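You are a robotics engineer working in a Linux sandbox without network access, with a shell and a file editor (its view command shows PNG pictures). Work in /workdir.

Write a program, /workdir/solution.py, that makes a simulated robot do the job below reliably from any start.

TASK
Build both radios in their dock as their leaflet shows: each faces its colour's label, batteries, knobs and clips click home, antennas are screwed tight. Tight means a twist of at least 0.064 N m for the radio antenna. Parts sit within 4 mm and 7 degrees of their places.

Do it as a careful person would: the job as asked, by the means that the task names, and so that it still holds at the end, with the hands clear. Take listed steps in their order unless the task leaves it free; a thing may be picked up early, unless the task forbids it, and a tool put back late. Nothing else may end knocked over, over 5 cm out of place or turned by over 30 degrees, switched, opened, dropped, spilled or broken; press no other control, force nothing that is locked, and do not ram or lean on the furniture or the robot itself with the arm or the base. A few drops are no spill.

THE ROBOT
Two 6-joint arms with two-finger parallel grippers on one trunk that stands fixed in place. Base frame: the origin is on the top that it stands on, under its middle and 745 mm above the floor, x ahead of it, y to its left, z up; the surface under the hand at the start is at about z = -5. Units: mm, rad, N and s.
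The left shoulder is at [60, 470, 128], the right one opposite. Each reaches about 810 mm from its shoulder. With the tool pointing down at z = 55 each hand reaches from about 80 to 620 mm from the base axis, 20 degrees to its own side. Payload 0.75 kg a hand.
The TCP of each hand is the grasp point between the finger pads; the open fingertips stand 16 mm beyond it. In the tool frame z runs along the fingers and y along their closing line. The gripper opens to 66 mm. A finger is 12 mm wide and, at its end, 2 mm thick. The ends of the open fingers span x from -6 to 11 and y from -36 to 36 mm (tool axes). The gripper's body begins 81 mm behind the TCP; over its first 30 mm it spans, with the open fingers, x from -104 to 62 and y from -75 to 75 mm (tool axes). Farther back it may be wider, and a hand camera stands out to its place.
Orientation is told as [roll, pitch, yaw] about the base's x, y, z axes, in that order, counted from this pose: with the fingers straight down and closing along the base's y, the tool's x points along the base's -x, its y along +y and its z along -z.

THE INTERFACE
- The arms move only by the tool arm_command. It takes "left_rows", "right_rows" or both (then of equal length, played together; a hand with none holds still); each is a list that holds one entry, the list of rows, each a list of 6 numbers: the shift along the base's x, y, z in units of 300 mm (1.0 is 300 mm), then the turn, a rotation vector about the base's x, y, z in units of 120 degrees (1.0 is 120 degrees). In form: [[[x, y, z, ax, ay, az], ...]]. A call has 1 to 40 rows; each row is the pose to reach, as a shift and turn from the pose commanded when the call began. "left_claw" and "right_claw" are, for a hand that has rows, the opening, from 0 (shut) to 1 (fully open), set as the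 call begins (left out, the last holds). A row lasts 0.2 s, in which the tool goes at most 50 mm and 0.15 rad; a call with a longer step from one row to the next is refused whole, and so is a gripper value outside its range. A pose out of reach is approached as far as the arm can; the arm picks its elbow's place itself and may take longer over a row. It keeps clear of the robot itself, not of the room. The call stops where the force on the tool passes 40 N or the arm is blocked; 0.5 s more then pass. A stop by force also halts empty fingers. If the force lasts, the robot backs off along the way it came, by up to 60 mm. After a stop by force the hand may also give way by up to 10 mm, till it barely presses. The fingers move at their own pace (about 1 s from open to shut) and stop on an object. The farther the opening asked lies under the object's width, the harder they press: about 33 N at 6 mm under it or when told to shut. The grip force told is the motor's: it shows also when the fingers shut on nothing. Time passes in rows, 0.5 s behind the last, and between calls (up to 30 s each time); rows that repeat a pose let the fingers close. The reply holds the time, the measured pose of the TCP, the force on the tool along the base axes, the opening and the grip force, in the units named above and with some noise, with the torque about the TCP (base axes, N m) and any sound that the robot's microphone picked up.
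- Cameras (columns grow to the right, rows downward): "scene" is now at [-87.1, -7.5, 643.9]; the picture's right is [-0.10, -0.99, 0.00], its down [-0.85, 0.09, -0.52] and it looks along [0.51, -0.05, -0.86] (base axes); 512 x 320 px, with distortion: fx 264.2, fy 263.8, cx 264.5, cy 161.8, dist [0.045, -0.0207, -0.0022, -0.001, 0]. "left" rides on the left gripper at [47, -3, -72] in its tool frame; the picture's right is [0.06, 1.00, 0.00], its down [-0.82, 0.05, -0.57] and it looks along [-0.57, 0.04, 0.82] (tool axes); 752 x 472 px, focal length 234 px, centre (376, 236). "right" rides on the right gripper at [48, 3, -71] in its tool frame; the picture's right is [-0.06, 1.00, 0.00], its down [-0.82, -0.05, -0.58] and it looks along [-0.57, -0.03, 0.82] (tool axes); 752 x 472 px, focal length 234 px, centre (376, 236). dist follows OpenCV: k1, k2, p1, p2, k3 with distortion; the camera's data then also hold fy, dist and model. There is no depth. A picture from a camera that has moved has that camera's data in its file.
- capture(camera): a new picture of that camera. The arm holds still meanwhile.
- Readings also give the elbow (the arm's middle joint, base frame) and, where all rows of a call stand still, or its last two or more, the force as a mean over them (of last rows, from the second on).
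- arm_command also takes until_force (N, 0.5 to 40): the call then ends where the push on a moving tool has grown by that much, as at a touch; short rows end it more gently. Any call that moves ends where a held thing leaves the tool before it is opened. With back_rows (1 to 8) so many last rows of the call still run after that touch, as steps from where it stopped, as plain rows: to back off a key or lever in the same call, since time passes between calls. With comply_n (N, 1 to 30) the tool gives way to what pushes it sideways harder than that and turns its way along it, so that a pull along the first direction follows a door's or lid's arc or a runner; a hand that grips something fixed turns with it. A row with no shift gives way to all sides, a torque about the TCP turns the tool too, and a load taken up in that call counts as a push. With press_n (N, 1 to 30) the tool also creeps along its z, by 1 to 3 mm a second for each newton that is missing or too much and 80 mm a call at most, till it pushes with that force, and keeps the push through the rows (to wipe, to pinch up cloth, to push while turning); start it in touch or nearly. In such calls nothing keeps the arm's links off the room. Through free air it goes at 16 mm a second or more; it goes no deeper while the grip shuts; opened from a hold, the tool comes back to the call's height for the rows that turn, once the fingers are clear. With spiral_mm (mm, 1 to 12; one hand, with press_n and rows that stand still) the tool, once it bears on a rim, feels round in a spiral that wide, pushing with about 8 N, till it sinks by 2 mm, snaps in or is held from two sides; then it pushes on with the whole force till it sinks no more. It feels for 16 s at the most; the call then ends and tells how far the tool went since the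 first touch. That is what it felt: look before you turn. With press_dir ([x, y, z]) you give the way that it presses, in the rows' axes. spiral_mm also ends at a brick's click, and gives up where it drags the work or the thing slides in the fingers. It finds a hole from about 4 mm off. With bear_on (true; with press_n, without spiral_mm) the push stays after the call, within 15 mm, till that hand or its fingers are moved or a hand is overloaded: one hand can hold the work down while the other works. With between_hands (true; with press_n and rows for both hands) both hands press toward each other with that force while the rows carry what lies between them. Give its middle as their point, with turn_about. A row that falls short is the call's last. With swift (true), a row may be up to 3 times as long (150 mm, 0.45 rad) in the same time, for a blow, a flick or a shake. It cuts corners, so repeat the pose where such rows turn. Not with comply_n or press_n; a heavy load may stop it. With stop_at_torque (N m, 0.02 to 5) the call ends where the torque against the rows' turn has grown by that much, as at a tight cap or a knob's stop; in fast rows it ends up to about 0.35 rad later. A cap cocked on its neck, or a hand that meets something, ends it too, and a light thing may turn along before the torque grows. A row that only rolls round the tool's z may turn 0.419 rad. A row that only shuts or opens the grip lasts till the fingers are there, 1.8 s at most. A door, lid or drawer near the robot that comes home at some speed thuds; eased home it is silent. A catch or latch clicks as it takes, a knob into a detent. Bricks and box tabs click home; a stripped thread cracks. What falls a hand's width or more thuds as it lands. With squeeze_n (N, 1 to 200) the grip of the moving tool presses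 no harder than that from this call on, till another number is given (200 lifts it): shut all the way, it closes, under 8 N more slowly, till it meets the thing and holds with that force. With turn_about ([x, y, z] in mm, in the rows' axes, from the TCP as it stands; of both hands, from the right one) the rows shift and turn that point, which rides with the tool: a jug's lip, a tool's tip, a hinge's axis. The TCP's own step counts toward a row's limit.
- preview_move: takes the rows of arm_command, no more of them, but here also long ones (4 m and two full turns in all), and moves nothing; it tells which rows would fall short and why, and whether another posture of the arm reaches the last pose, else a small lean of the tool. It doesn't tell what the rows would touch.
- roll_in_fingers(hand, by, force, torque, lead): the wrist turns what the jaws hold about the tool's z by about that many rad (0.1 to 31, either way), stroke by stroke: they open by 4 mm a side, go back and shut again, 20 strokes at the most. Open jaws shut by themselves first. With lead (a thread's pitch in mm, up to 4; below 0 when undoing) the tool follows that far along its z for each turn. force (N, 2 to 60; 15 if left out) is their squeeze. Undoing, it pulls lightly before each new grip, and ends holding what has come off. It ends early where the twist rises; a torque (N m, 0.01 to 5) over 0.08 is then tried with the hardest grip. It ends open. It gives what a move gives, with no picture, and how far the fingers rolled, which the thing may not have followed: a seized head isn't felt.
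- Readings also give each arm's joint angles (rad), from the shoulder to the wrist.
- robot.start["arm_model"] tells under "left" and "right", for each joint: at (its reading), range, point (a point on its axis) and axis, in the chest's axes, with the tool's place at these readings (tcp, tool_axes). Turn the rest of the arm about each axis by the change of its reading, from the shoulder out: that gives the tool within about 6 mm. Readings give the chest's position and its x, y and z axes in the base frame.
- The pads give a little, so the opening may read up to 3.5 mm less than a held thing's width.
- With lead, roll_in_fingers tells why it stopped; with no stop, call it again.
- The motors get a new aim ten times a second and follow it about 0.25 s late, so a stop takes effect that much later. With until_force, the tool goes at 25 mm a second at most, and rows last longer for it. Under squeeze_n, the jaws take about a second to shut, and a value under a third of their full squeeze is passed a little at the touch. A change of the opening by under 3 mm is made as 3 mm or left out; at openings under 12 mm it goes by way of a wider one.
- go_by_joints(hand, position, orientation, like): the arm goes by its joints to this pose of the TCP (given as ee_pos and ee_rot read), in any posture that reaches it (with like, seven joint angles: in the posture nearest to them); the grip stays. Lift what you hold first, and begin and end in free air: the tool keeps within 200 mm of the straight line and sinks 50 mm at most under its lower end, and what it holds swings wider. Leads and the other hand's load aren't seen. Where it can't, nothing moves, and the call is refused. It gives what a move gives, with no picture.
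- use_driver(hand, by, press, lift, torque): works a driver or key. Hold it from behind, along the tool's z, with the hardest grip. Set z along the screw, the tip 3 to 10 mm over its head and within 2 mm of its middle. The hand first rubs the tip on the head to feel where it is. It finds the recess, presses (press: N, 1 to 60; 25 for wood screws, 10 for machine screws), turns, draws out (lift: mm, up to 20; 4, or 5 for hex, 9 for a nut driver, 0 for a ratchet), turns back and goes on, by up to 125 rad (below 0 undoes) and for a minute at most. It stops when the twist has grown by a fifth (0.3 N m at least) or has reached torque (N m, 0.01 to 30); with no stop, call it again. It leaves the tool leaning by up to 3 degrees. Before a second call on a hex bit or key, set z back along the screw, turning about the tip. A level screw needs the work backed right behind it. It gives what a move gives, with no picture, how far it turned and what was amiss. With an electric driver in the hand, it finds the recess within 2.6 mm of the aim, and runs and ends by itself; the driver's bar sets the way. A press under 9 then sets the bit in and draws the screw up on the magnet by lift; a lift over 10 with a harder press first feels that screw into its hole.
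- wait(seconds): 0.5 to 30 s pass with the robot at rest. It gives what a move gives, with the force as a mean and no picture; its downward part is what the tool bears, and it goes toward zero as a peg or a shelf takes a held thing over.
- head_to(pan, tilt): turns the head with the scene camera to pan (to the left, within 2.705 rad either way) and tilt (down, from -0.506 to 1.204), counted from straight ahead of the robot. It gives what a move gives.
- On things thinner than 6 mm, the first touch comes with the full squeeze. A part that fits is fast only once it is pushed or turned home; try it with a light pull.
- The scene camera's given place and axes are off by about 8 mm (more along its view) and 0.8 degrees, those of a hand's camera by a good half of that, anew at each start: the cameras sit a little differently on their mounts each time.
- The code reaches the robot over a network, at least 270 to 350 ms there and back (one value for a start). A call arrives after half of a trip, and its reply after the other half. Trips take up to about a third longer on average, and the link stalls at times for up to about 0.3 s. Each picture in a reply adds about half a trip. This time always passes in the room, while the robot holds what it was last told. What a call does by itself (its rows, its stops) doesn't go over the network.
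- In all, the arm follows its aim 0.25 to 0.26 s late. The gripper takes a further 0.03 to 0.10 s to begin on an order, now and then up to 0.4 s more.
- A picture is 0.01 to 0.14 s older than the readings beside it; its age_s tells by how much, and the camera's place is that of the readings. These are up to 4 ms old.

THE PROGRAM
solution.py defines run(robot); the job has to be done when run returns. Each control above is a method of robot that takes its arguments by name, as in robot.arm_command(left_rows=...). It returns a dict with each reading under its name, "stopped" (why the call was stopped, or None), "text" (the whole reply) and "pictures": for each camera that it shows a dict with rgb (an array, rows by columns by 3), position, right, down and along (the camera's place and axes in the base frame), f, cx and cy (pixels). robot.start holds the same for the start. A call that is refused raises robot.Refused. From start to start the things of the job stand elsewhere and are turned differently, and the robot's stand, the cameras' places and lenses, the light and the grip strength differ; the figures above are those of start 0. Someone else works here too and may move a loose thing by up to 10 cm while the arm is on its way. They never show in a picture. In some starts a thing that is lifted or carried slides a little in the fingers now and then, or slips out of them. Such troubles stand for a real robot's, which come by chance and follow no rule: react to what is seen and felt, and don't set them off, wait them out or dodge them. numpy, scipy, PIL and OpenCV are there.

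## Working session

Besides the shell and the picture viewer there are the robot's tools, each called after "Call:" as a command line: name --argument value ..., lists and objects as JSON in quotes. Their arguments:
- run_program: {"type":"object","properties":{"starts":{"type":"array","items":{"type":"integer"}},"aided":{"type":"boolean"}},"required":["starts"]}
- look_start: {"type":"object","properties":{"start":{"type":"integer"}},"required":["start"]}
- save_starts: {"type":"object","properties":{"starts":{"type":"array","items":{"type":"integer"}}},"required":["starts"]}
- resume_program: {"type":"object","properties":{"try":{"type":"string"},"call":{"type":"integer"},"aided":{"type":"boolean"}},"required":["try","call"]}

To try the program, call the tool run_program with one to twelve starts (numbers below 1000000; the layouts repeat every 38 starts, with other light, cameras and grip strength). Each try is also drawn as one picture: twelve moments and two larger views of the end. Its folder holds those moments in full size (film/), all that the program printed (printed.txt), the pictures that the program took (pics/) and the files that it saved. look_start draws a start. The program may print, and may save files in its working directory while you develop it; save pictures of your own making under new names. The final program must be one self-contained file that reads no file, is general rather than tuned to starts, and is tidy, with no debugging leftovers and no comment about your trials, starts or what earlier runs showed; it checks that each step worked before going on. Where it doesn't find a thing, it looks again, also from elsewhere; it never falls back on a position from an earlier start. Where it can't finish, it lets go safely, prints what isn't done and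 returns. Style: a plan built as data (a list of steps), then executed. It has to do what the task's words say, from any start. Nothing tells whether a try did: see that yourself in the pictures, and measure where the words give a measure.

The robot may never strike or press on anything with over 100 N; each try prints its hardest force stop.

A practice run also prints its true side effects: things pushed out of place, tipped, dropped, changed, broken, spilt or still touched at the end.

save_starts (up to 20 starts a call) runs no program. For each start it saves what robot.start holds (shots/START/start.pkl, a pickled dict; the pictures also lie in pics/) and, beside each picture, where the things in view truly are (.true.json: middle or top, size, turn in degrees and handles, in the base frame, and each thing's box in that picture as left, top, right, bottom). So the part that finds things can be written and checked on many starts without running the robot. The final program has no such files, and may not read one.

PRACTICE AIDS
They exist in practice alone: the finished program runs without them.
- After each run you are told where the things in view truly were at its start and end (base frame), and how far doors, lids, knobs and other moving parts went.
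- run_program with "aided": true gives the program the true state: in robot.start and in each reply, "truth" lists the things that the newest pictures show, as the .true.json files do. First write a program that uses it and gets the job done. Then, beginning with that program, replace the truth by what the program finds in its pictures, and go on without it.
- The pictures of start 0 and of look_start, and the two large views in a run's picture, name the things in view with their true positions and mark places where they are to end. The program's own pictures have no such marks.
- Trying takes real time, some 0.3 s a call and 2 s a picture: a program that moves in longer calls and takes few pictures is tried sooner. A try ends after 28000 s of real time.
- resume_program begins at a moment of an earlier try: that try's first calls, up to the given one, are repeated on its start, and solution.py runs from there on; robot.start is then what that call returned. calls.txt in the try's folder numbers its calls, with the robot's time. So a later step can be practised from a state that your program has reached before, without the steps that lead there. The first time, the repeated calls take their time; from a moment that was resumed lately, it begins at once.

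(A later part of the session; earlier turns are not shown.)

```bash
cd /workdir && cat src/d_*.py src/e_*.py src/f_*.py
```

```text
# ---------------------------------------------------------------- an arm

UPPER_ARM, FOREARM, HAND = np.array([59.55, 0, 300]), 300.0, 199.7
EASY_SPAN = 584.0  # from shoulder to wrist
LOWEST = np.array([-3.0, -1.7, .47, -2.6, .3, -2.97])
HIGHEST = np.array([3.0, 1.17, 2.95, 2.6, 2.1, 2.97])
SAG = np.array([0, -.017, -.007, 0, 0, 0])  # by how much a joint's aim has to lead it against gravity
FRICTION = np.array([.002, .010, .005, .0025, .003, .002])  # and against friction, either way
STIFFNESS = np.array([43, 265, 227, 10, 37, 10]) * 1000.0  # N mm per rad
DOWN = np.diag([-1.0, 1, -1])


def links(joints):
    """Elbow and tool pose, seen from the shoulder."""
    q = np.moveaxis(np.asarray(joints), -1, 0)[..., None]
    waist = rot(Z * q[0])
    elbow, forearm = waist @ rot(Y * q[1]) @ UPPER_ARM, waist @ rot(Y * (q[1] + q[2]))
    hand = forearm @ rot(Z * q[3]) @ rot(Y * q[4]) @ rot(Z * q[5])
    return elbow, pose(elbow + forearm[..., 2] * FOREARM + hand[..., 2] * HAND, hand)


def joints_for(tool):
    """The joint angles for a tool pose seen from the shoulder; out of reach, the elbow comes out straight."""
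    x, y, z = np.moveaxis(tool[..., :3, 3] - tool[..., :3, 2] * HAND, -1, 0)
    span, upper, crank = np.sqrt(x * x + y * y + z * z), length(UPPER_ARM), np.arctan2(UPPER_ARM[0], UPPER_ARM[2])
    waist = np.arctan2(y, x)
    lean = np.arctan2(np.hypot(x, y), z)
    lean -= np.arccos(np.clip((upper ** 2 + span ** 2 - FOREARM ** 2) / (2 * upper * span), -1, 1))
    bend = np.arccos(np.clip((span ** 2 - upper ** 2 - FOREARM ** 2) / (2 * upper * FOREARM), -1, 1))
    m = (rot(Z * waist[..., None]) @ rot(Y * (lean + bend)[..., None])).swapaxes(-1, -2) @ tool[..., :3, :3]
    return np.stack([waist, lean - crank, bend + crank, np.arctan2(m[..., 1, 2], m[..., 0, 2]),
                     np.arccos(np.clip(m[..., 2, 2], -1, 1)), np.arctan2(m[..., 2, 1], -m[..., 2, 0])], -1)


def within_limits(joints):
    bracket_free = (joints[..., 4] < 1.8) | (np.abs(joints[..., 5]) < 2.1)
    return ((joints > LOWEST) & (joints < HIGHEST)).all(-1) & bracket_free


class Calibration:
    """Learns from the hand's pictures where the shoulder, the joints' zeros and the camera truly are."""

    LOOSE = np.r_[[12] * 3, [1.2 * DEG] * 3, np.array([.1, 1, 1, 4, 2, 2]) * DEG, [4] * 3, [.7 * DEG] * 3]
    NOISE = doubt(.35, .08)

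    def __init__(self, shoulder, mount):
        self.nominal = shoulder, mount
        self.errors, self.spread = np.zeros(18), np.diag(self.LOOSE ** 2)
        self.sightings, self.finger_sighting = [], None

    def shoulder(self, errors=None):
        return moved(self.nominal[0], (self.errors if errors is None else errors)[..., :6])

    def mount(self, errors=None):
        return moved(self.nominal[1], (self.errors if errors is None else errors)[..., 12:])

    def tool(self, joints, errors=None):
        errors = self.errors if errors is None else errors
        return self.shoulder(errors) @ links(joints + errors[..., 6:12])[1]

    def elbow(self, joints):
        return carry(self.shoulder(), links(joints + self.errors[6:12])[0])

    def camera(self, joints, errors=None):
        return self.tool(joints, errors) @ self.mount(errors)

    def joints(self, tool):
        return joints_for(inv(self.shoulder()) @ tool) - self.errors[6:12]

    def slopes(self, model):
        """How a pose that depends on the errors changes with each of them (... x 6 x 18)."""
        trials = self.errors + np.diag(self.LOOSE) * 1e-3
        here = model(self.errors)
        steps = change(here, model(trials.reshape((18,) + (1,) * (here.ndim - 2) + (18,))))
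        return np.moveaxis(steps, 0, -1) / (self.LOOSE * 1e-3)

    def camera_doubt(self, joints):
        slopes = self.slopes(lambda errors: self.camera(joints, errors))
        return slopes @ self.spread @ slopes.T + self.NOISE

    def add(self, joints, camera, system):
        """Takes in that the camera was found at that pose, with the normal equations that held it there."""
        self.sightings.append((joints, camera, np.linalg.solve(np.eye(6) + system[:, :6] @ self.NOISE, system)))
        self.solve()

    def add_fingers(self, mount, system):
        self.finger_sighting = mount, np.linalg.solve(np.eye(6) + system[:, :6] @ doubt(.15, .03), system)
        self.solve()

    def solve(self):
        joints, cameras, systems = (np.array(column) for column in zip(*self.sightings))
        terms = [(lambda errors: self.camera(joints, errors), cameras, systems)]
        if self.finger_sighting:
            terms.append((lambda errors: self.mount(errors) @ np.eye(4)[None], *(a[None] for a in self.finger_sighting)))
        for robust in (0, 1, 1):
            matrix, vector = np.diag(self.LOOSE ** -2.0), -self.errors / self.LOOSE ** 2
            for model, found, system in terms:
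                miss, slopes = change(found, model(self.errors))[..., None], self.slopes(model)
                strain = system[..., :6] @ miss
                trusted = slopes.swapaxes(1, 2) / (1 + robust * (miss * strain).sum(1) / 20)[..., None]
                matrix += (trusted @ system[..., :6] @ slopes).sum(0)
                vector += (trusted @ (system[..., 6:] - strain)).sum(0)[:, 0]
            self.spread = np.linalg.inv(matrix)
            self.errors = self.errors + self.spread @ vector


class Arm:
    """One arm: its readings, its moves in the dock's frame and its camera."""

    def __init__(self, robot, side):
        self.robot, self.side, self.name = robot, side, "left" if side < 0 else "right"
        self.shoulder = pose((60, -470 * side, 128))
        self.snaps = self.pops = 0  # heard as parts click home, and as they come loose again
        self.read(robot.start)
        self.lead = np.clip(0, SAG - FRICTION, SAG + FRICTION)  # of each joint's aim over the joint
        self.mount = inv(self.shoulder @ links(self.joints)[1]) @ camera_pose(robot.start["pictures"][self.name])
        self.rest = joints_for(pose((210, 0, 170), DOWN))
        self.model = self.base = self.load = self.grasp = None

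    def read(self, reply):
        turn = Rotation.from_euler("xyz", reply[self.name + "_ee_rot"]).as_matrix() @ DOWN
        self.joints = joints_for(inv(self.shoulder) @ pose(reply[self.name + "_ee_pos"], turn))
        self.gap, self.force = reply[self.name + "_finger_gap"], np.array(reply[self.name + "_wrist_force"])
        self.twist = -turn[:, 2] @ reply[self.name + "_moment"]
        heard = str(reply.get("heard"))
        self.snaps, self.pops = self.snaps + heard.count("snap"), self.pops + heard.count("pop")
        return reply

    @property
    def clicks(self):
        return self.snaps - self.pops

    @property
    def tool(self):
        return self.model.tool(self.joints)

    def eased(self, tool):
        """The tool pose, leaned toward the shoulder about its fingertips where the arm would else be stretched."""
        outward = tool[..., :3, 3] - self.model.shoulder()[:3, 3]
        lean = np.clip((length(outward - tool[..., :3, 2] * HAND) - EASY_SPAN) / (.85 * HAND), 0, .4)
        step = np.concatenate([0 * outward, unit(np.cross(outward, Z)) * lean[..., None]], -1)
        return moved(tool @ pose(PINCH), step) @ pose(-PINCH)

    def command(self, rows, gap=None, **options):
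        """Plays the rows; returns why they were stopped, or None."""
        if gap is not None:
            options[self.name + "_claw"] = float(np.clip(gap / OPEN, 0, 1))
        try:
            return self.read(self.robot.arm_command(**{self.name + "_rows": [rows.tolist()]}, **options))["stopped"]
        except self.robot.Refused as refusal:
            raise Setback(str(refusal)) from refusal

    def follow(self, path, gap=None, dwell=1, push=None):
        """Goes through these joint angles, one a row, aiming ahead of each joint by what it trails.

        A move that is to end in touch has a push: so many newtons are to bear straight down at its end.
        """
        steps = np.diff([self.joints, *path], axis=0)
        aims = path + SAG + FRICTION * np.sign(steps) * (np.abs(steps) > 5e-4)
        if push:
            levers = (links(path[-1])[1][2, 3] - links(path[-1] + 1e-3 * np.eye(6))[1][:, 2, 3]) / 1e-3
            aims += np.linspace(.5, 1, len(aims) + 1)[1:, None] * push * levers / STIFFNESS
        aims = np.vstack([aims] + [aims[-1]] * dwell)
        for batch in np.split(aims, range(40, len(aims), 40)):
            rows = change(links(self.joints + self.lead)[1], links(batch)[1]) / np.repeat([300, 120 * DEG], 3)
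            stopped = self.command(rows, gap)
            self.lead = np.clip(0 if stopped else batch[-1] - self.joints, SAG - FRICTION, SAG + FRICTION)
            if stopped and push is None:
                raise Setback("the %s arm was %s" % (self.name, stopped))
            if stopped:
                return
        sliding = np.abs(steps[-2:].sum(0)) > 2 * FRICTION + .005
        self.lead = np.where(sliding, aims[-1] - path[-1], self.lead) if push is None else aims[-1] - self.joints

    def paced(self, corners, speed=34.0):
        """Rows along straight pieces between joint angles, gathering and losing speed gently."""
        corners = [self.joints, *corners]
        fine = np.vstack([np.linspace(a, b, 40) for a, b in zip(corners, corners[1:])])
        steps = change(links(fine[:-1])[1], links(fine[1:])[1])
        cost = np.max([length(steps[:, :3]) / speed, length(steps[:, 3:]) / .115, np.abs(np.diff(fine, axis=0)).max(1) / .16], 0)
        way = np.r_[0, np.cumsum(cost + 1e-9)]
        count = int(way[-1] + 1.9)
        pace = np.minimum(1, .55 * np.minimum(np.arange(count) + 1, count - np.arange(count)))
        marks = np.cumsum(pace) / pace.sum() * way[-1]
        return np.stack([np.interp(marks, way, column) for column in fine.T], 1)

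    def line(self, goal, start=None):
        """Joint angles along the straight line of the tool to a pose."""
        start = self.tool if start is None else start
        step = change(start, goal)
        count = int(max(length(step[:3]) / 8, length(step[3:]) / .08)) + 1
        return self.model.joints(moved(start, np.linspace(0, 1, count + 1)[1:, None] * step))

    def slide(self, goal, speed=12.0, **options):
        return self.follow(self.paced(self.line(goal), speed), **options)

    def trim(self, goal, point, within=.7, height=1.5):
        """Brings a point of the tool to where the goal has it; the outer joints, which stick least, do the last bit."""
        target, outer = carry(goal, point), np.eye(6)[2:5]
        for _ in range(6):
            miss = target - carry(self.tool, point)
            if length(miss[:2]) > 3.5 or length(change(self.tool, goal)[3:]) > 1.5 * DEG:
                self.slide(goal)
            elif length(miss[:2]) > within or abs(miss[2]) > height:
                slopes = (carry(self.model.tool(self.joints + 1e-3 * outer), [point])[:, 0] - target + miss) / 1e-3
                used = slice(0 if abs(miss[2]) > .7 * height or abs(goal[2, 2]) < .9 else 1, 3)
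                weight = np.array([1, 1, .5])
                step = np.linalg.lstsq((slopes[used] * weight).T, miss * weight, rcond=.1)[0] @ outer[used]
                self.follow([self.joints + .8 * step])
            else:
                break
        _ > 3 and trace("trim", _, target - carry(self.tool, point), change(self.tool, goal)[3:] / DEG)  # DEBUG

    def roll(self, angle, pace, **options):
        """Turns the hand about its own axis, by so many rad a row."""
        axis, count = links(self.joints + self.lead)[1][:3, 2], int(abs(angle) / pace) + 1
        turns = rotvec(rot(np.minimum(np.arange(1, count + 3) / count, 1)[:, None] * angle * axis))
        return self.command(np.c_[0 * turns, turns / (120 * DEG)], **options)

    def grip(self, gap, **options):
        self.command(np.zeros((2, 6)), gap, **options)

    def capture(self):
        """A view from the hand's camera at the pose that the calibration expects."""
        picture = self.robot.capture(camera=self.name)["pictures"][self.name]
        view = View(picture, self.model.camera(self.joints))
        view.blind = view.cover(fingers_at(self.tool, self.gap), 4 if self.model.finger_sighting else 14)
        view.arm, view.joints = self, self.joints
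        return view


# ---------------------------------------------------------------- keeping clear

def finger_balls():
    """Balls (x, y, z, radius) on the skin of a finger; y counts outward from the pad."""
    sections = np.array([(-70, -25, 25, 6, 30), (-50, -31, 30, 6, 28), (-35, -26, 24, 5, 25),
                         (-15, -16.5, 16.5, 3, 17), (0, -9, 13, 1.2, 10), (16, -2, 9, 0, 2.5)])
    balls = []
    for z in (16, 12, 8, 4, 0, -5, -10, -15, -22, -29, -36, -44, -52, -61):
        x0, x1, y0, y1 = (np.interp(z, sections[:, 0], column) for column in sections.T[1:])
        spacing = 6 - (z - 16) / 10
        across = [(x, y) for x in np.linspace(x0, x1, int((x1 - x0) / spacing) + 2) for y in (y0, y1)]
        along = [(x, y) for x in (x0, x1) for y in np.linspace(y0, y1, int((y1 - y0) / spacing) + 2)[1:-1]]
        balls += [(x, y, z, 0) for x, y in across + along]
    return np.array(balls)


FINGER_BALLS = finger_balls()
HAND_BALLS = np.array([(x, y, -85, 20) for x in (-22, 0, 22) for y in np.linspace(-63, 63, 7)]
                      + [(x, y, -115, 29) for x in (-54, -79, -104) for y in (-13, 13)]
                      + [(0, 0, z, 40) for z in (-115, -145, -175, -205)] + [(47, 0, -82, 19)])
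FOREARM_SHARES, FOREARM_RADIUS = np.linspace(0, .9, 8)[:, None], 42.0
TRUNK = Shape(lathe(0, 0, [(-20, 58), (50, 58)], spacing=30), lathe(0, 0, [(0, 35), (700, 35)], spacing=30))
ARM_BASE = Shape(box((-200, 104), (-104, 104), (-150, -107), spacing=50),
                 *[lathe(0, 0, [(-128, radius), (top, radius)], spacing=30) for top, radius in ((-98, 104), (-47, 78), (50, 58))])

# where the robot does not let a hand go, seen from that arm's shoulder
GUARDED = Thing(Shape(*[lathe(0, 0, [(-160, radius), (top, radius)], NONE, 12, 30) for top, radius in ((-41, 111), (70, 60))]))


def hand_balls(gap, load=None, grasp=None):
    """Groups of balls that stand for the hand, and for the shape that it holds by that grasp, in the tool's frame."""
    fingers = np.vstack([(FINGER_BALLS + (0, gap / 2, 0, 0)) * (1, s, 1, 1) for s in SIDES])
    groups = [HAND_BALLS, fingers[fingers[:, 2] > -12], fingers[fingers[:, 2] <= -12]]
    return groups + ([np.pad(carry(inv(grasp), load.points), ((0, 0), (0, 1)))] if load else [])


def room_for(centres, radii, things, within):
    """For each set of balls, how far it stays from the table and the things, up to `within`."""
    room = np.minimum((centres[..., 2] - radii).min(-1) - TABLE_Z, within)
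    reach, columns = within + np.max(radii), np.ascontiguousarray(centres.swapaxes(1, 2))
    low, high = columns.min(2), columns.max(2)
    for thing in things:
        corners = carry(thing.pose, list(itertools.product(*zip(thing.shape.low, thing.shape.high))))
< truncated lines 277-328 >
...aces, turns)))
    joints = arm.model.joints(arm.eased(np.array([way for _, way in sorted(ways, key=lambda way: way[0])])))
    joints[:, 0], joints[:, -1] = arm.joints, goal
    return joints[within_limits(joints[:, 2:-2]).all(1) & (np.abs(np.diff(joints, axis=1)).max((1, 2)) < .45), 1:]


def find_way(arm, goal, balls, things):
    """Joint angles to pass on a free way to the goal, or None."""
    ends = np.array([arm.joints, goal])
    room_at_ends = np.minimum(arm_room(arm, ends, balls, things, 20) - 1.5, 18)
    tips = arm.model.tool(ends)[:, :3, 3]

    def clear(joints):
        away = length(arm.model.tool(joints)[:, None, :3, 3] - tips)
        needed = np.minimum((room_at_ends + .15 * np.maximum(away - 10, 0)).min(1), 18)
        return (within_limits(joints) | (away.min(1) < 60)) & (arm_room(arm, joints, balls, things, 20) >= needed)

    def free(a, b):
        return clear(np.linspace(a, b, int(np.max(np.abs(b - a) * (6, 6, 5, 2, 2.5, 1.3)) * 6) + 2)).all()

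    def raised(joints, by):
        higher = arm.model.joints(moved(arm.model.tool(joints), np.r_[Z * by, 0, 0, 0]))
        higher[[3, 5]] = np.where(np.abs(higher - joints)[[3, 5]].max() < 1, higher[[3, 5]], joints[[3, 5]])
        return np.clip(higher, LOWEST + .02, np.minimum(HIGHEST - .02, (9, 9, 9, 9, 1.78, 9)))

    if arm.load:
        ways = low_ways(arm, goal)
        for station in (9, 4, 14, 1, 17, 7, 12):
            ways = ways[clear(ways[:, station])] if len(ways) else ways
        for way in ways[:20]:
            if all(free(a, b) for a, b in zip([ends[0], *way], way)):
                return way
    if free(*ends):
        return [goal]
    for up, down in ((60, 0), (0, 60), (60, 60), (130, 0), (0, 130), (130, 60), (60, 130), (130, 130), (220, 220)):
        corners = [ends[0], raised(ends[0], up), raised(goal, down), goal]
        if all(free(a, b) for a, b in zip(corners, corners[1:])):
            return corners[1:]
    for _ in range(150):
        drawn = [raised(end, DICE.uniform(30, 200)) + DICE.normal(size=6) * (.15, .1, .1, .2, .1, .3)
                 + DICE.uniform(0, .4) * np.array([0, -1, 1, 0, 0, 0]) for end in ends]
        corners = [ends[0], *np.clip(drawn, LOWEST + .02, HIGHEST - .02), goal]
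        if all(free(a, b) for a, b in zip(corners, corners[1:])):
            return corners[1:]
    return None


# ---------------------------------------------------------------- finding things in pictures

def ink_masks(view):
    """Which pixels show each ink, judged against the colour of the bright ground."""
    red, green, blue = np.moveaxis(cv2.GaussianBlur(view.rgb, (0, 0), .6) / view.white, 2, 0)
    masks = {YELLOW: (np.minimum(red, green * 1.15) - blue > .1 + .25 * red) & (green > .62 * red) & (green < 1.05 * red),
             BLUE: (blue - red > .09 + .3 * blue) & (blue > 1.12 * green),
             RED: (red - np.maximum(green, blue) > .07 + .3 * red) & (green - blue < .17 * red)}
    masks[DARK] = (np.maximum(np.maximum(red, green), blue) < .5) & ~(masks[YELLOW] | masks[BLUE] | masks[RED])
    return masks


def evidence(view, ink, known):
    """A picture that is 1 where the ink shows apart from the known things, 0 where it can't be told, else below 0."""
    masks = ink_masks(view)
    shown = masks[ink] & (view.blind == 0)
    unknown = view.blind | view.cover([thing for thing in known if thing is not BOARD and thing.shape is not LEAFLET], 2)
    if ink == DARK:
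        unknown |= view.cover([thing for thing in known if thing.shape is LEAFLET], 2) & shown
        unknown |= view.cover([thing for thing in known if thing.shape in (TRUNK, ARM_BASE)], 7)
        shown &= unknown == 0
    elif ink != RED:
        unknown |= masks[DARK] & (cv2.dilate(shown.astype(np.uint8), np.ones((25, 25), np.uint8)) > 0)
    holes, _ = ndimage.label(~shown & (unknown == 0))
    small = np.bincount(holes.ravel()) < 2500
    unknown |= small[holes]
    shown |= small[holes] & ndimage.binary_fill_holes(shown)
    away = cv2.distanceTransform(((unknown == 0) & ~shown).astype(np.uint8), cv2.DIST_L2, 3)
    return shown - np.minimum(away, 6) / 3


def ground_under(points):
    """The height of the dock's pockets, its top, the board or the table under these points."""
    x, y = np.abs(points[..., 0]), points[..., 1]
    levels = [(np.abs(x - 50) < 31) & (np.abs(y) < 23), (x < 98) & (np.abs(y) < 53), (x < 380) & (np.abs(y - 10) < 120)]
    return np.select(levels, [POCKET_Z, DOCK_TOP, 0], TABLE_Z)


def resting(shape, turns, spots):
    """The poses in which the shape, so turned, rests with its middle over these spots."""
    frames = pose((spots - turns @ shape.middle) * (1, 1, 0), turns)
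    points = carry(frames, shape.points)
    return pose(Z * (ground_under(points) - points[..., 2]).max(-1, keepdims=True)) @ frames


def lattice(low, high, spacing):
    return np.stack(np.meshgrid(*[np.arange(a, b, spacing, np.float32) for a, b in zip(low, high)], indexing="ij"), -1)


def agreement(clues, points):
    """How well the views agree (1 at best) that these points lie in the ink; a clue is a view and its evidence."""
    votes = np.zeros((2,) + points.shape[:-1], np.float32)
    for view, image in clues:
        vote = sample(image, view.project(points), True, 0)
        weight = np.minimum(1, (330 / length(points - view.eye)) ** 3)
        votes += weight * vote, weight * (vote != 0)
    return votes[0] / (votes[1] + .5)


def inked_patches(clues, area):
    """Groups of points of the ground, 3 mm apart, above which the ink shows; the largest first."""
    points = lattice(*area, 3)
    points[..., 2] = ground_under(points)
    filled = np.max([agreement(clues, points + Z * height) for height in (7, 16, 32)], 0) > .3
    labels, _ = ndimage.label(ndimage.binary_dilation(filled))
    sizes = np.bincount(labels[filled])
    return [points[filled & (labels == k)] for k in np.argsort(-sizes)[:14] if sizes[k] > 6]


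def turns_of(kind, spacing):
    """Turns by which a part may lie, with headings so many degrees apart, and how unlikely each is."""
    if kind.round:
        tilts = [(X * 0, 0), (X * 90, 0), (X * 60, .1)] + ([] if kind in KNOBS else [(X * 105, .1), (X * 30, .1)])
    else:
        tilts = [(X * tilt, 0) for tilt in {*kind.rests, 0, 90, 180}] + [(Y * 90, 0), (Y * -90, 0)]
        tilts += [(axis * tilt, .1) for axis in (X, Y) for tilt in (-140, -110, -70, -45, -20, 20, 40, 60, 110, 140)]
    for tilt, penalty in tilts:
        circle = 1 if kind.round and tilt[0] == 0 else 180 if kind in KNOBS and tilt[0] == 90 else 360
        for heading in range(0, circle, spacing):
            yield rot(Z * heading * DEG) @ rot(tilt * DEG), penalty


def rough_poses(kind, patch, clues, count):
    """Poses of a part's middle, resting on the patch, in which the part lies best within its ink."""
    shape, found = kind.shape, []
    low, high = patch.min(0) - shape.radius * np.array([1.6, 1.6, .1]), patch.max(0) + 1.8 * shape.radius
    spacing = max(shape.radius / 20, np.prod(high - low) ** (1 / 3) / 60)
    volume = np.pad(agreement(clues, lattice(low, high, spacing)), 1, constant_values=-2)
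    points = .95 * (DICE.permutation(shape.points)[:80] - shape.middle)
    for turn, penalty in turns_of(kind, 15):
        spots = DICE.choice(patch, 50)
        for scatter in (.3, .12, .04):
            spots = spots + DICE.normal(size=(50, 3)) * (1, 1, 0) * scatter * shape.radius
            placed = spots[:, None] + points @ turn.T
            placed[..., 2] += (ground_under(placed) - placed[..., 2]).max(1, keepdims=True) + 1
            cells = np.clip(((placed - low) / spacing + 1.5).astype(int), 0, np.array(volume.shape) - 1)
            merits = volume[cells[..., 0], cells[..., 1], cells[..., 2]].mean(1)
            spots = spots[merits.argmax()]
            if merits.max() < -.6:
                break
        found.append((merits.max() - penalty, turn, spots))
    found.sort(key=lambda one: -one[0])
    chosen = []
    for merit, turn, spot in found:
        frame = resting(shape, turn, spot) @ pose(shape.middle)
        if merit < max(-.1, found[0][0] - .6) or len(chosen) == count:
            break
        if all(length(change(frame, other)[3:]) > 32 * DEG for other in chosen):
            chosen.append(frame)
    return chosen


def sharpened(kind, middle, views, things):
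    """Shifts a rough pose of a part's middle to where its outline shows best. Returns how well, and the part."""
    part = Part(kind, middle @ pose(-kind.shape.middle), views)
    marks = []
    for view in views:
        points, out, inks, weight = view.outline(part, things)
        if len(points) > 5:
            chosen = DICE.choice(len(points), 50, p=weight / weight.sum())
            marks.append((view, carry(inv(middle), points[chosen]), out[chosen], inks[chosen], weight.sum()))

    def merit(frames, blur):
        total = sum(size * view.contrast(view.project(carry(frames, points)), out, inks, blur).mean(-1)
                    for view, points, out, inks, size in marks)
        return total / sum(mark[-1] for mark in marks)

    if not marks:
        return 0, part
    if kind in KNOBS:
        grid = pose(lattice((-12, -12, 0), (13, 13, 1), 1.5).reshape(-1, 3)) @ middle
        middle = hunt(grid[merit(grid, 1.5).argmax()], doubt(1, (3, 3, 7)), merit, (1, 1), 100)
    else:
        middle = hunt(middle, doubt(kind.shape.radius * np.array([.1, .1, .07]), 7), merit, (6, 6, 4, 4, 2, 2), 160)
    part.pose = middle @ pose(-kind.shape.middle)
    return merit(middle, 1), part


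def clearness(part, views, things):
    """The contrast along the part's outline, summed over the views, and how much outline there is."""
    total = np.zeros(2)
    for view in views:
        points, out, inks, weight = view.outline(part, things)
        if len(points):
            total += weight @ view.contrast(view.project(points), out, inks, 1.5), weight.sum()
    return total


def hole_on_top(knob):
    """Whether the views show the knob's dark hole at the end that is taken for its top; negative if at the other."""
    ring, vote = rot(Z * np.linspace(0, 2 * np.pi, 16, False)[:, None]) @ X, 0.0
    for view, (s, height) in itertools.product(knob.views, ((-1, 0), (1, knob.shape.high[2]))):
        inner, outer = (carry(knob.pose, ring * radius + Z * height) for radius in (1.5, 5.6))
        ray = view.eye - inner.mean(0)
        facing = s * unit(ray) @ knob.pose[:3, 2]
        if facing > .25 and view.shows(outer).all():
            inside, around = (np.median(sample(view.rgb, view.project(points)).max(1)) + 5.0 for points in (inner, outer))
            vote += s * np.clip(.82 - inside / around, -.18, .18) * (facing * 300 / length(ray)) ** 2
    return vote


def peaks(values, width, count):
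    """The indices of the highest local maxima, highest first."""
    places = np.argwhere(values == ndimage.maximum_filter(values, width))
    return places[np.argsort(-values[tuple(places.T)])[:count]]


def find_dock(view):
    """The pose of the robot's base in the dock's frame, from a view whose pose is in the base frame; or None."""
    in_base, light = view.pose, view.rgb.mean(2)
    darker = cv2.GaussianBlur(light, (0, 0), view.f / 10) - cv2.GaussianBlur(light, (0, 0), view.f / 16)
    spots = [spot for spot in view.on_level(peaks(darker, 31, 12)[:, ::-1], 30) if spot[0] > 100 and length(spot) < 600]
    best = 0, in_base
    for heading, spot in itertools.product(sorted(range(-180, 180, 15), key=abs), spots[:3]):
        view.pose = inv(pose(spot * (1, 1, 0), rot(Z * (heading - 90) * DEG))) @ in_base
        lever = np.eye(6)
        lever[:3, 3:] = np.cross(view.eye, np.eye(3))
        share = locate_camera(view, lever @ doubt((14, 10, 10), (1, 1, 6)) @ lever.T)
        best = max(best, (share, view.pose), key=lambda found: found[0])
        if share > .8:
            break
    share, view.pose = best
    turn = rot(Z * change(in_base, view.pose)[5])
    return pose(view.eye - turn @ in_base[:3, 3], turn) if share > .6 else None


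def leaflet_lines(columns):
    """The level and the upright lines that frame a leaflet's pictures: points on them and on either side."""
    foot, up = SHEET[:2].mean(0), unit(SHEET[3] - SHEET[0])
    level = [foot + x * X + v * up for v in (9, 97, 185, 270) for x in range(-180, 181, 15)]
    upright = [foot + x * X + v * up for x in np.linspace(-201, 201, columns + 1) for v in range(15, 270, 12)]
    return [np.array([points + by * across for by in (0, -5, 5)]) for points, across in ((level, up), (upright, X))]


def place_leaflet(leaflet, views):
    """Moves a leaflet to where the views show the thin lines of its grid."""
    views = sorted(views, key=lambda view: -view.shows(carry(leaflet.pose, LEAFLET.points)).sum())[:10]
    lights = [np.where(view.blind, np.nan, view.tone).astype(np.float32) for view in views]

    def search(start, lines, *ranges):
        x, y, turn = np.array(list(itertools.product(*ranges))).T[..., None]
        frames, merits = start @ pose(x * X + y * Y, rot(turn * DEG * Z)), 0
        points = carry(frames, lines.reshape(-1, 3))
        for view, light in zip(views, lights):
            tones = sample(light, view.project(points), True, np.nan).reshape(len(frames), 3, -1)
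            depth = tones[:, 1:].min(1) - tones[:, 0] - np.abs(tones[:, 1] - tones[:, 2]) / 2
            merits += np.nansum(np.clip(depth, -.01, .04), 1)
        return merits.max(), frames[merits.argmax()]

    found, (_, rough) = [], search(leaflet.pose, leaflet_lines(1)[0], (0,), range(-40, 121, 2), np.arange(-15, 15, .7))
    for columns in (3, 4, 5):
        lines = np.hstack(leaflet_lines(columns))
        _, frame = search(rough, lines, range(-80, 81, 2), (-3, 0, 3), (0,))
        found.append(search(frame, lines, range(-3, 4), range(-4, 5), np.arange(-1, 1.1, .25)))
    leaflet.pose = max(found, key=lambda one: one[0])[1]


def faint_spots(views, known, area):
    """Places on the ground where the views, laid over each other, show something of a knob's size."""
    points = lattice(*area, 1.5)[:, :, 0]
    points[..., 2] = ground_under(points) + 8
    total = np.zeros((2,) + points.shape[:2], np.float32)
    for view in views:
        pixels = view.project(points)
        hidden = view.blind | view.cover([BOARD_RIM] + [thing for thing in known if thing is not BOARD], 2)
        hidden |= view.cover([thing for thing in known if thing.shape in (TRUNK, ARM_BASE)], 7)
        free, tone = 1 - sample(hidden, pixels, False, 1).astype(np.float32), sample(view.tone, pixels)
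        fine, coarse = (cv2.GaussianBlur(tone * free, (0, 0), blur) / (cv2.GaussianBlur(free, (0, 0), blur) + 1e-6) for blur in (.8, 2))
        weight = free * np.minimum(3, (280 / length(points - view.eye)) ** 4)
        total += weight * np.tanh(25 * (fine - coarse)), weight
    unrest = cv2.blur(np.abs(total[0]) / (total[1] + .7), (13, 13))
    return [points[i, j] for i, j in peaks(cv2.GaussianBlur(unrest, (0, 0), 2), 17, int(np.sqrt(unrest.size) / 30) + 1)]
```

```bash
cd /workdir && sed -n 36,102p src/e_*.py
```

```text
    return groups + ([np.pad(carry(inv(grasp), load.points), ((0, 0), (0, 1)))] if load else [])


def room_for(centres, radii, things, within):
    """For each set of balls, how far it stays from the table and the things, up to `within`."""
    room = np.minimum((centres[..., 2] - radii).min(-1) - TABLE_Z, within)
    reach, columns = within + np.max(radii), np.ascontiguousarray(centres.swapaxes(1, 2))
    low, high = columns.min(2), columns.max(2)
    for thing in things:
        corners = carry(thing.pose, list(itertools.product(*zip(thing.shape.low, thing.shape.high))))
        near = (room > -25) & (low < corners.max(0) + reach).all(1) & (high > corners.min(0) - reach).all(1)
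        if near.any():
            room[near] = np.minimum(room[near], (thing.distance(centres[near], reach) - radii).min(-1))
    return room


def hand_room(tools, balls, things, within=15.0):
    room = np.full(len(tools), float(within))
    for group in balls:
        open_ = room > -25
        room[open_] = np.minimum(room[open_], room_for(carry(tools[open_], group[:, :3]), group[:, 3], things, within))
    return room


def forearm(arm, joints):
    elbows, wrists = arm.model.elbow(joints), carry(arm.model.tool(joints), [-Z * HAND])
    return elbows[:, None] * (1 - FOREARM_SHARES) + wrists * FOREARM_SHARES


def arm_room(arm, joints, balls, things, within=15.0):
    room = np.minimum(hand_room(arm.model.tool(joints), balls, things, within),
                      room_for(forearm(arm, joints), FOREARM_RADIUS, things, within))
    tools, hand = links(joints)[1], np.vstack(balls[:3])
    near = length(tools[:, :2, 3]) < 270
    if near.any():
        room[near] = np.minimum(room[near], (GUARDED.distance(carry(tools[near], hand[:, :3]), 50) - hand[:, 3]).min(1))
    return room


def arm_as_things(arm):
    """Coarse hulls around an arm's links, for the other arm to keep off."""
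    star = np.array(list(itertools.product((-1, 1), repeat=3))) * .85
    balls, elbow = np.vstack(hand_balls(arm.gap)), arm.model.elbow(arm.joints)
    hand = carry(arm.tool, (balls[:, None, :3] + star * (balls[:, None, 3:] + 3)).reshape(-1, 3))
    limbs = [np.vstack([end + star * FOREARM_RADIUS for end in (elbow, other)])
             for other in (carry(arm.tool, -Z * HAND), arm.model.shoulder()[:3, 3])]
    return [Thing(Shape(Solid(corners, spacing=30))) for corners in [hand] + limbs]


def low_ways(arm, goal, count=500):
    """Ways to the goal for a load that should not have far to fall; the lowest and shortest come first."""
    shares, by_joints = np.linspace(0, 1, 21), arm.model.tool(np.linspace(arm.joints, goal, 21))
    start, end = by_joints[[0, -1]]
    a, b, ways = start[:3, 3], end[:3, 3], []
    for k in range(count):
        bends = a + np.sort(DICE.uniform(-.3, 1.3, (2, 1)), 0).clip(0, 1) * (b - a)
        bends += DICE.uniform((-140, -140, 0), (140, 140, 170), (2, 3)) * DICE.uniform(0, 1, 3) * min(k / 100, 1)
        corners = np.array([a, *bends, b])
        marks = np.r_[0, np.cumsum(length(np.diff(corners, axis=0)) + 1)]
        places = np.stack([np.interp(shares * marks[-1], marks, column) for column in corners.T], 1)
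        turns = (by_joints if k % 2 else moved(start, shares[:, None] * change(start, end)))[:, :3, :3]
        ways.append(((marks[-1] + 300) * places[:, 2].mean(), pose(places, turns)))
    joints = arm.model.joints(arm.eased(np.array([way for _, way in sorted(ways, key=lambda way: way[0])])))
    joints[:, 0], joints[:, -1] = arm.joints, goal
    return joints[within_limits(joints[:, 2:-2]).all(1) & (np.abs(np.diff(joints, axis=1)).max((1, 2)) < .45), 1:]
```

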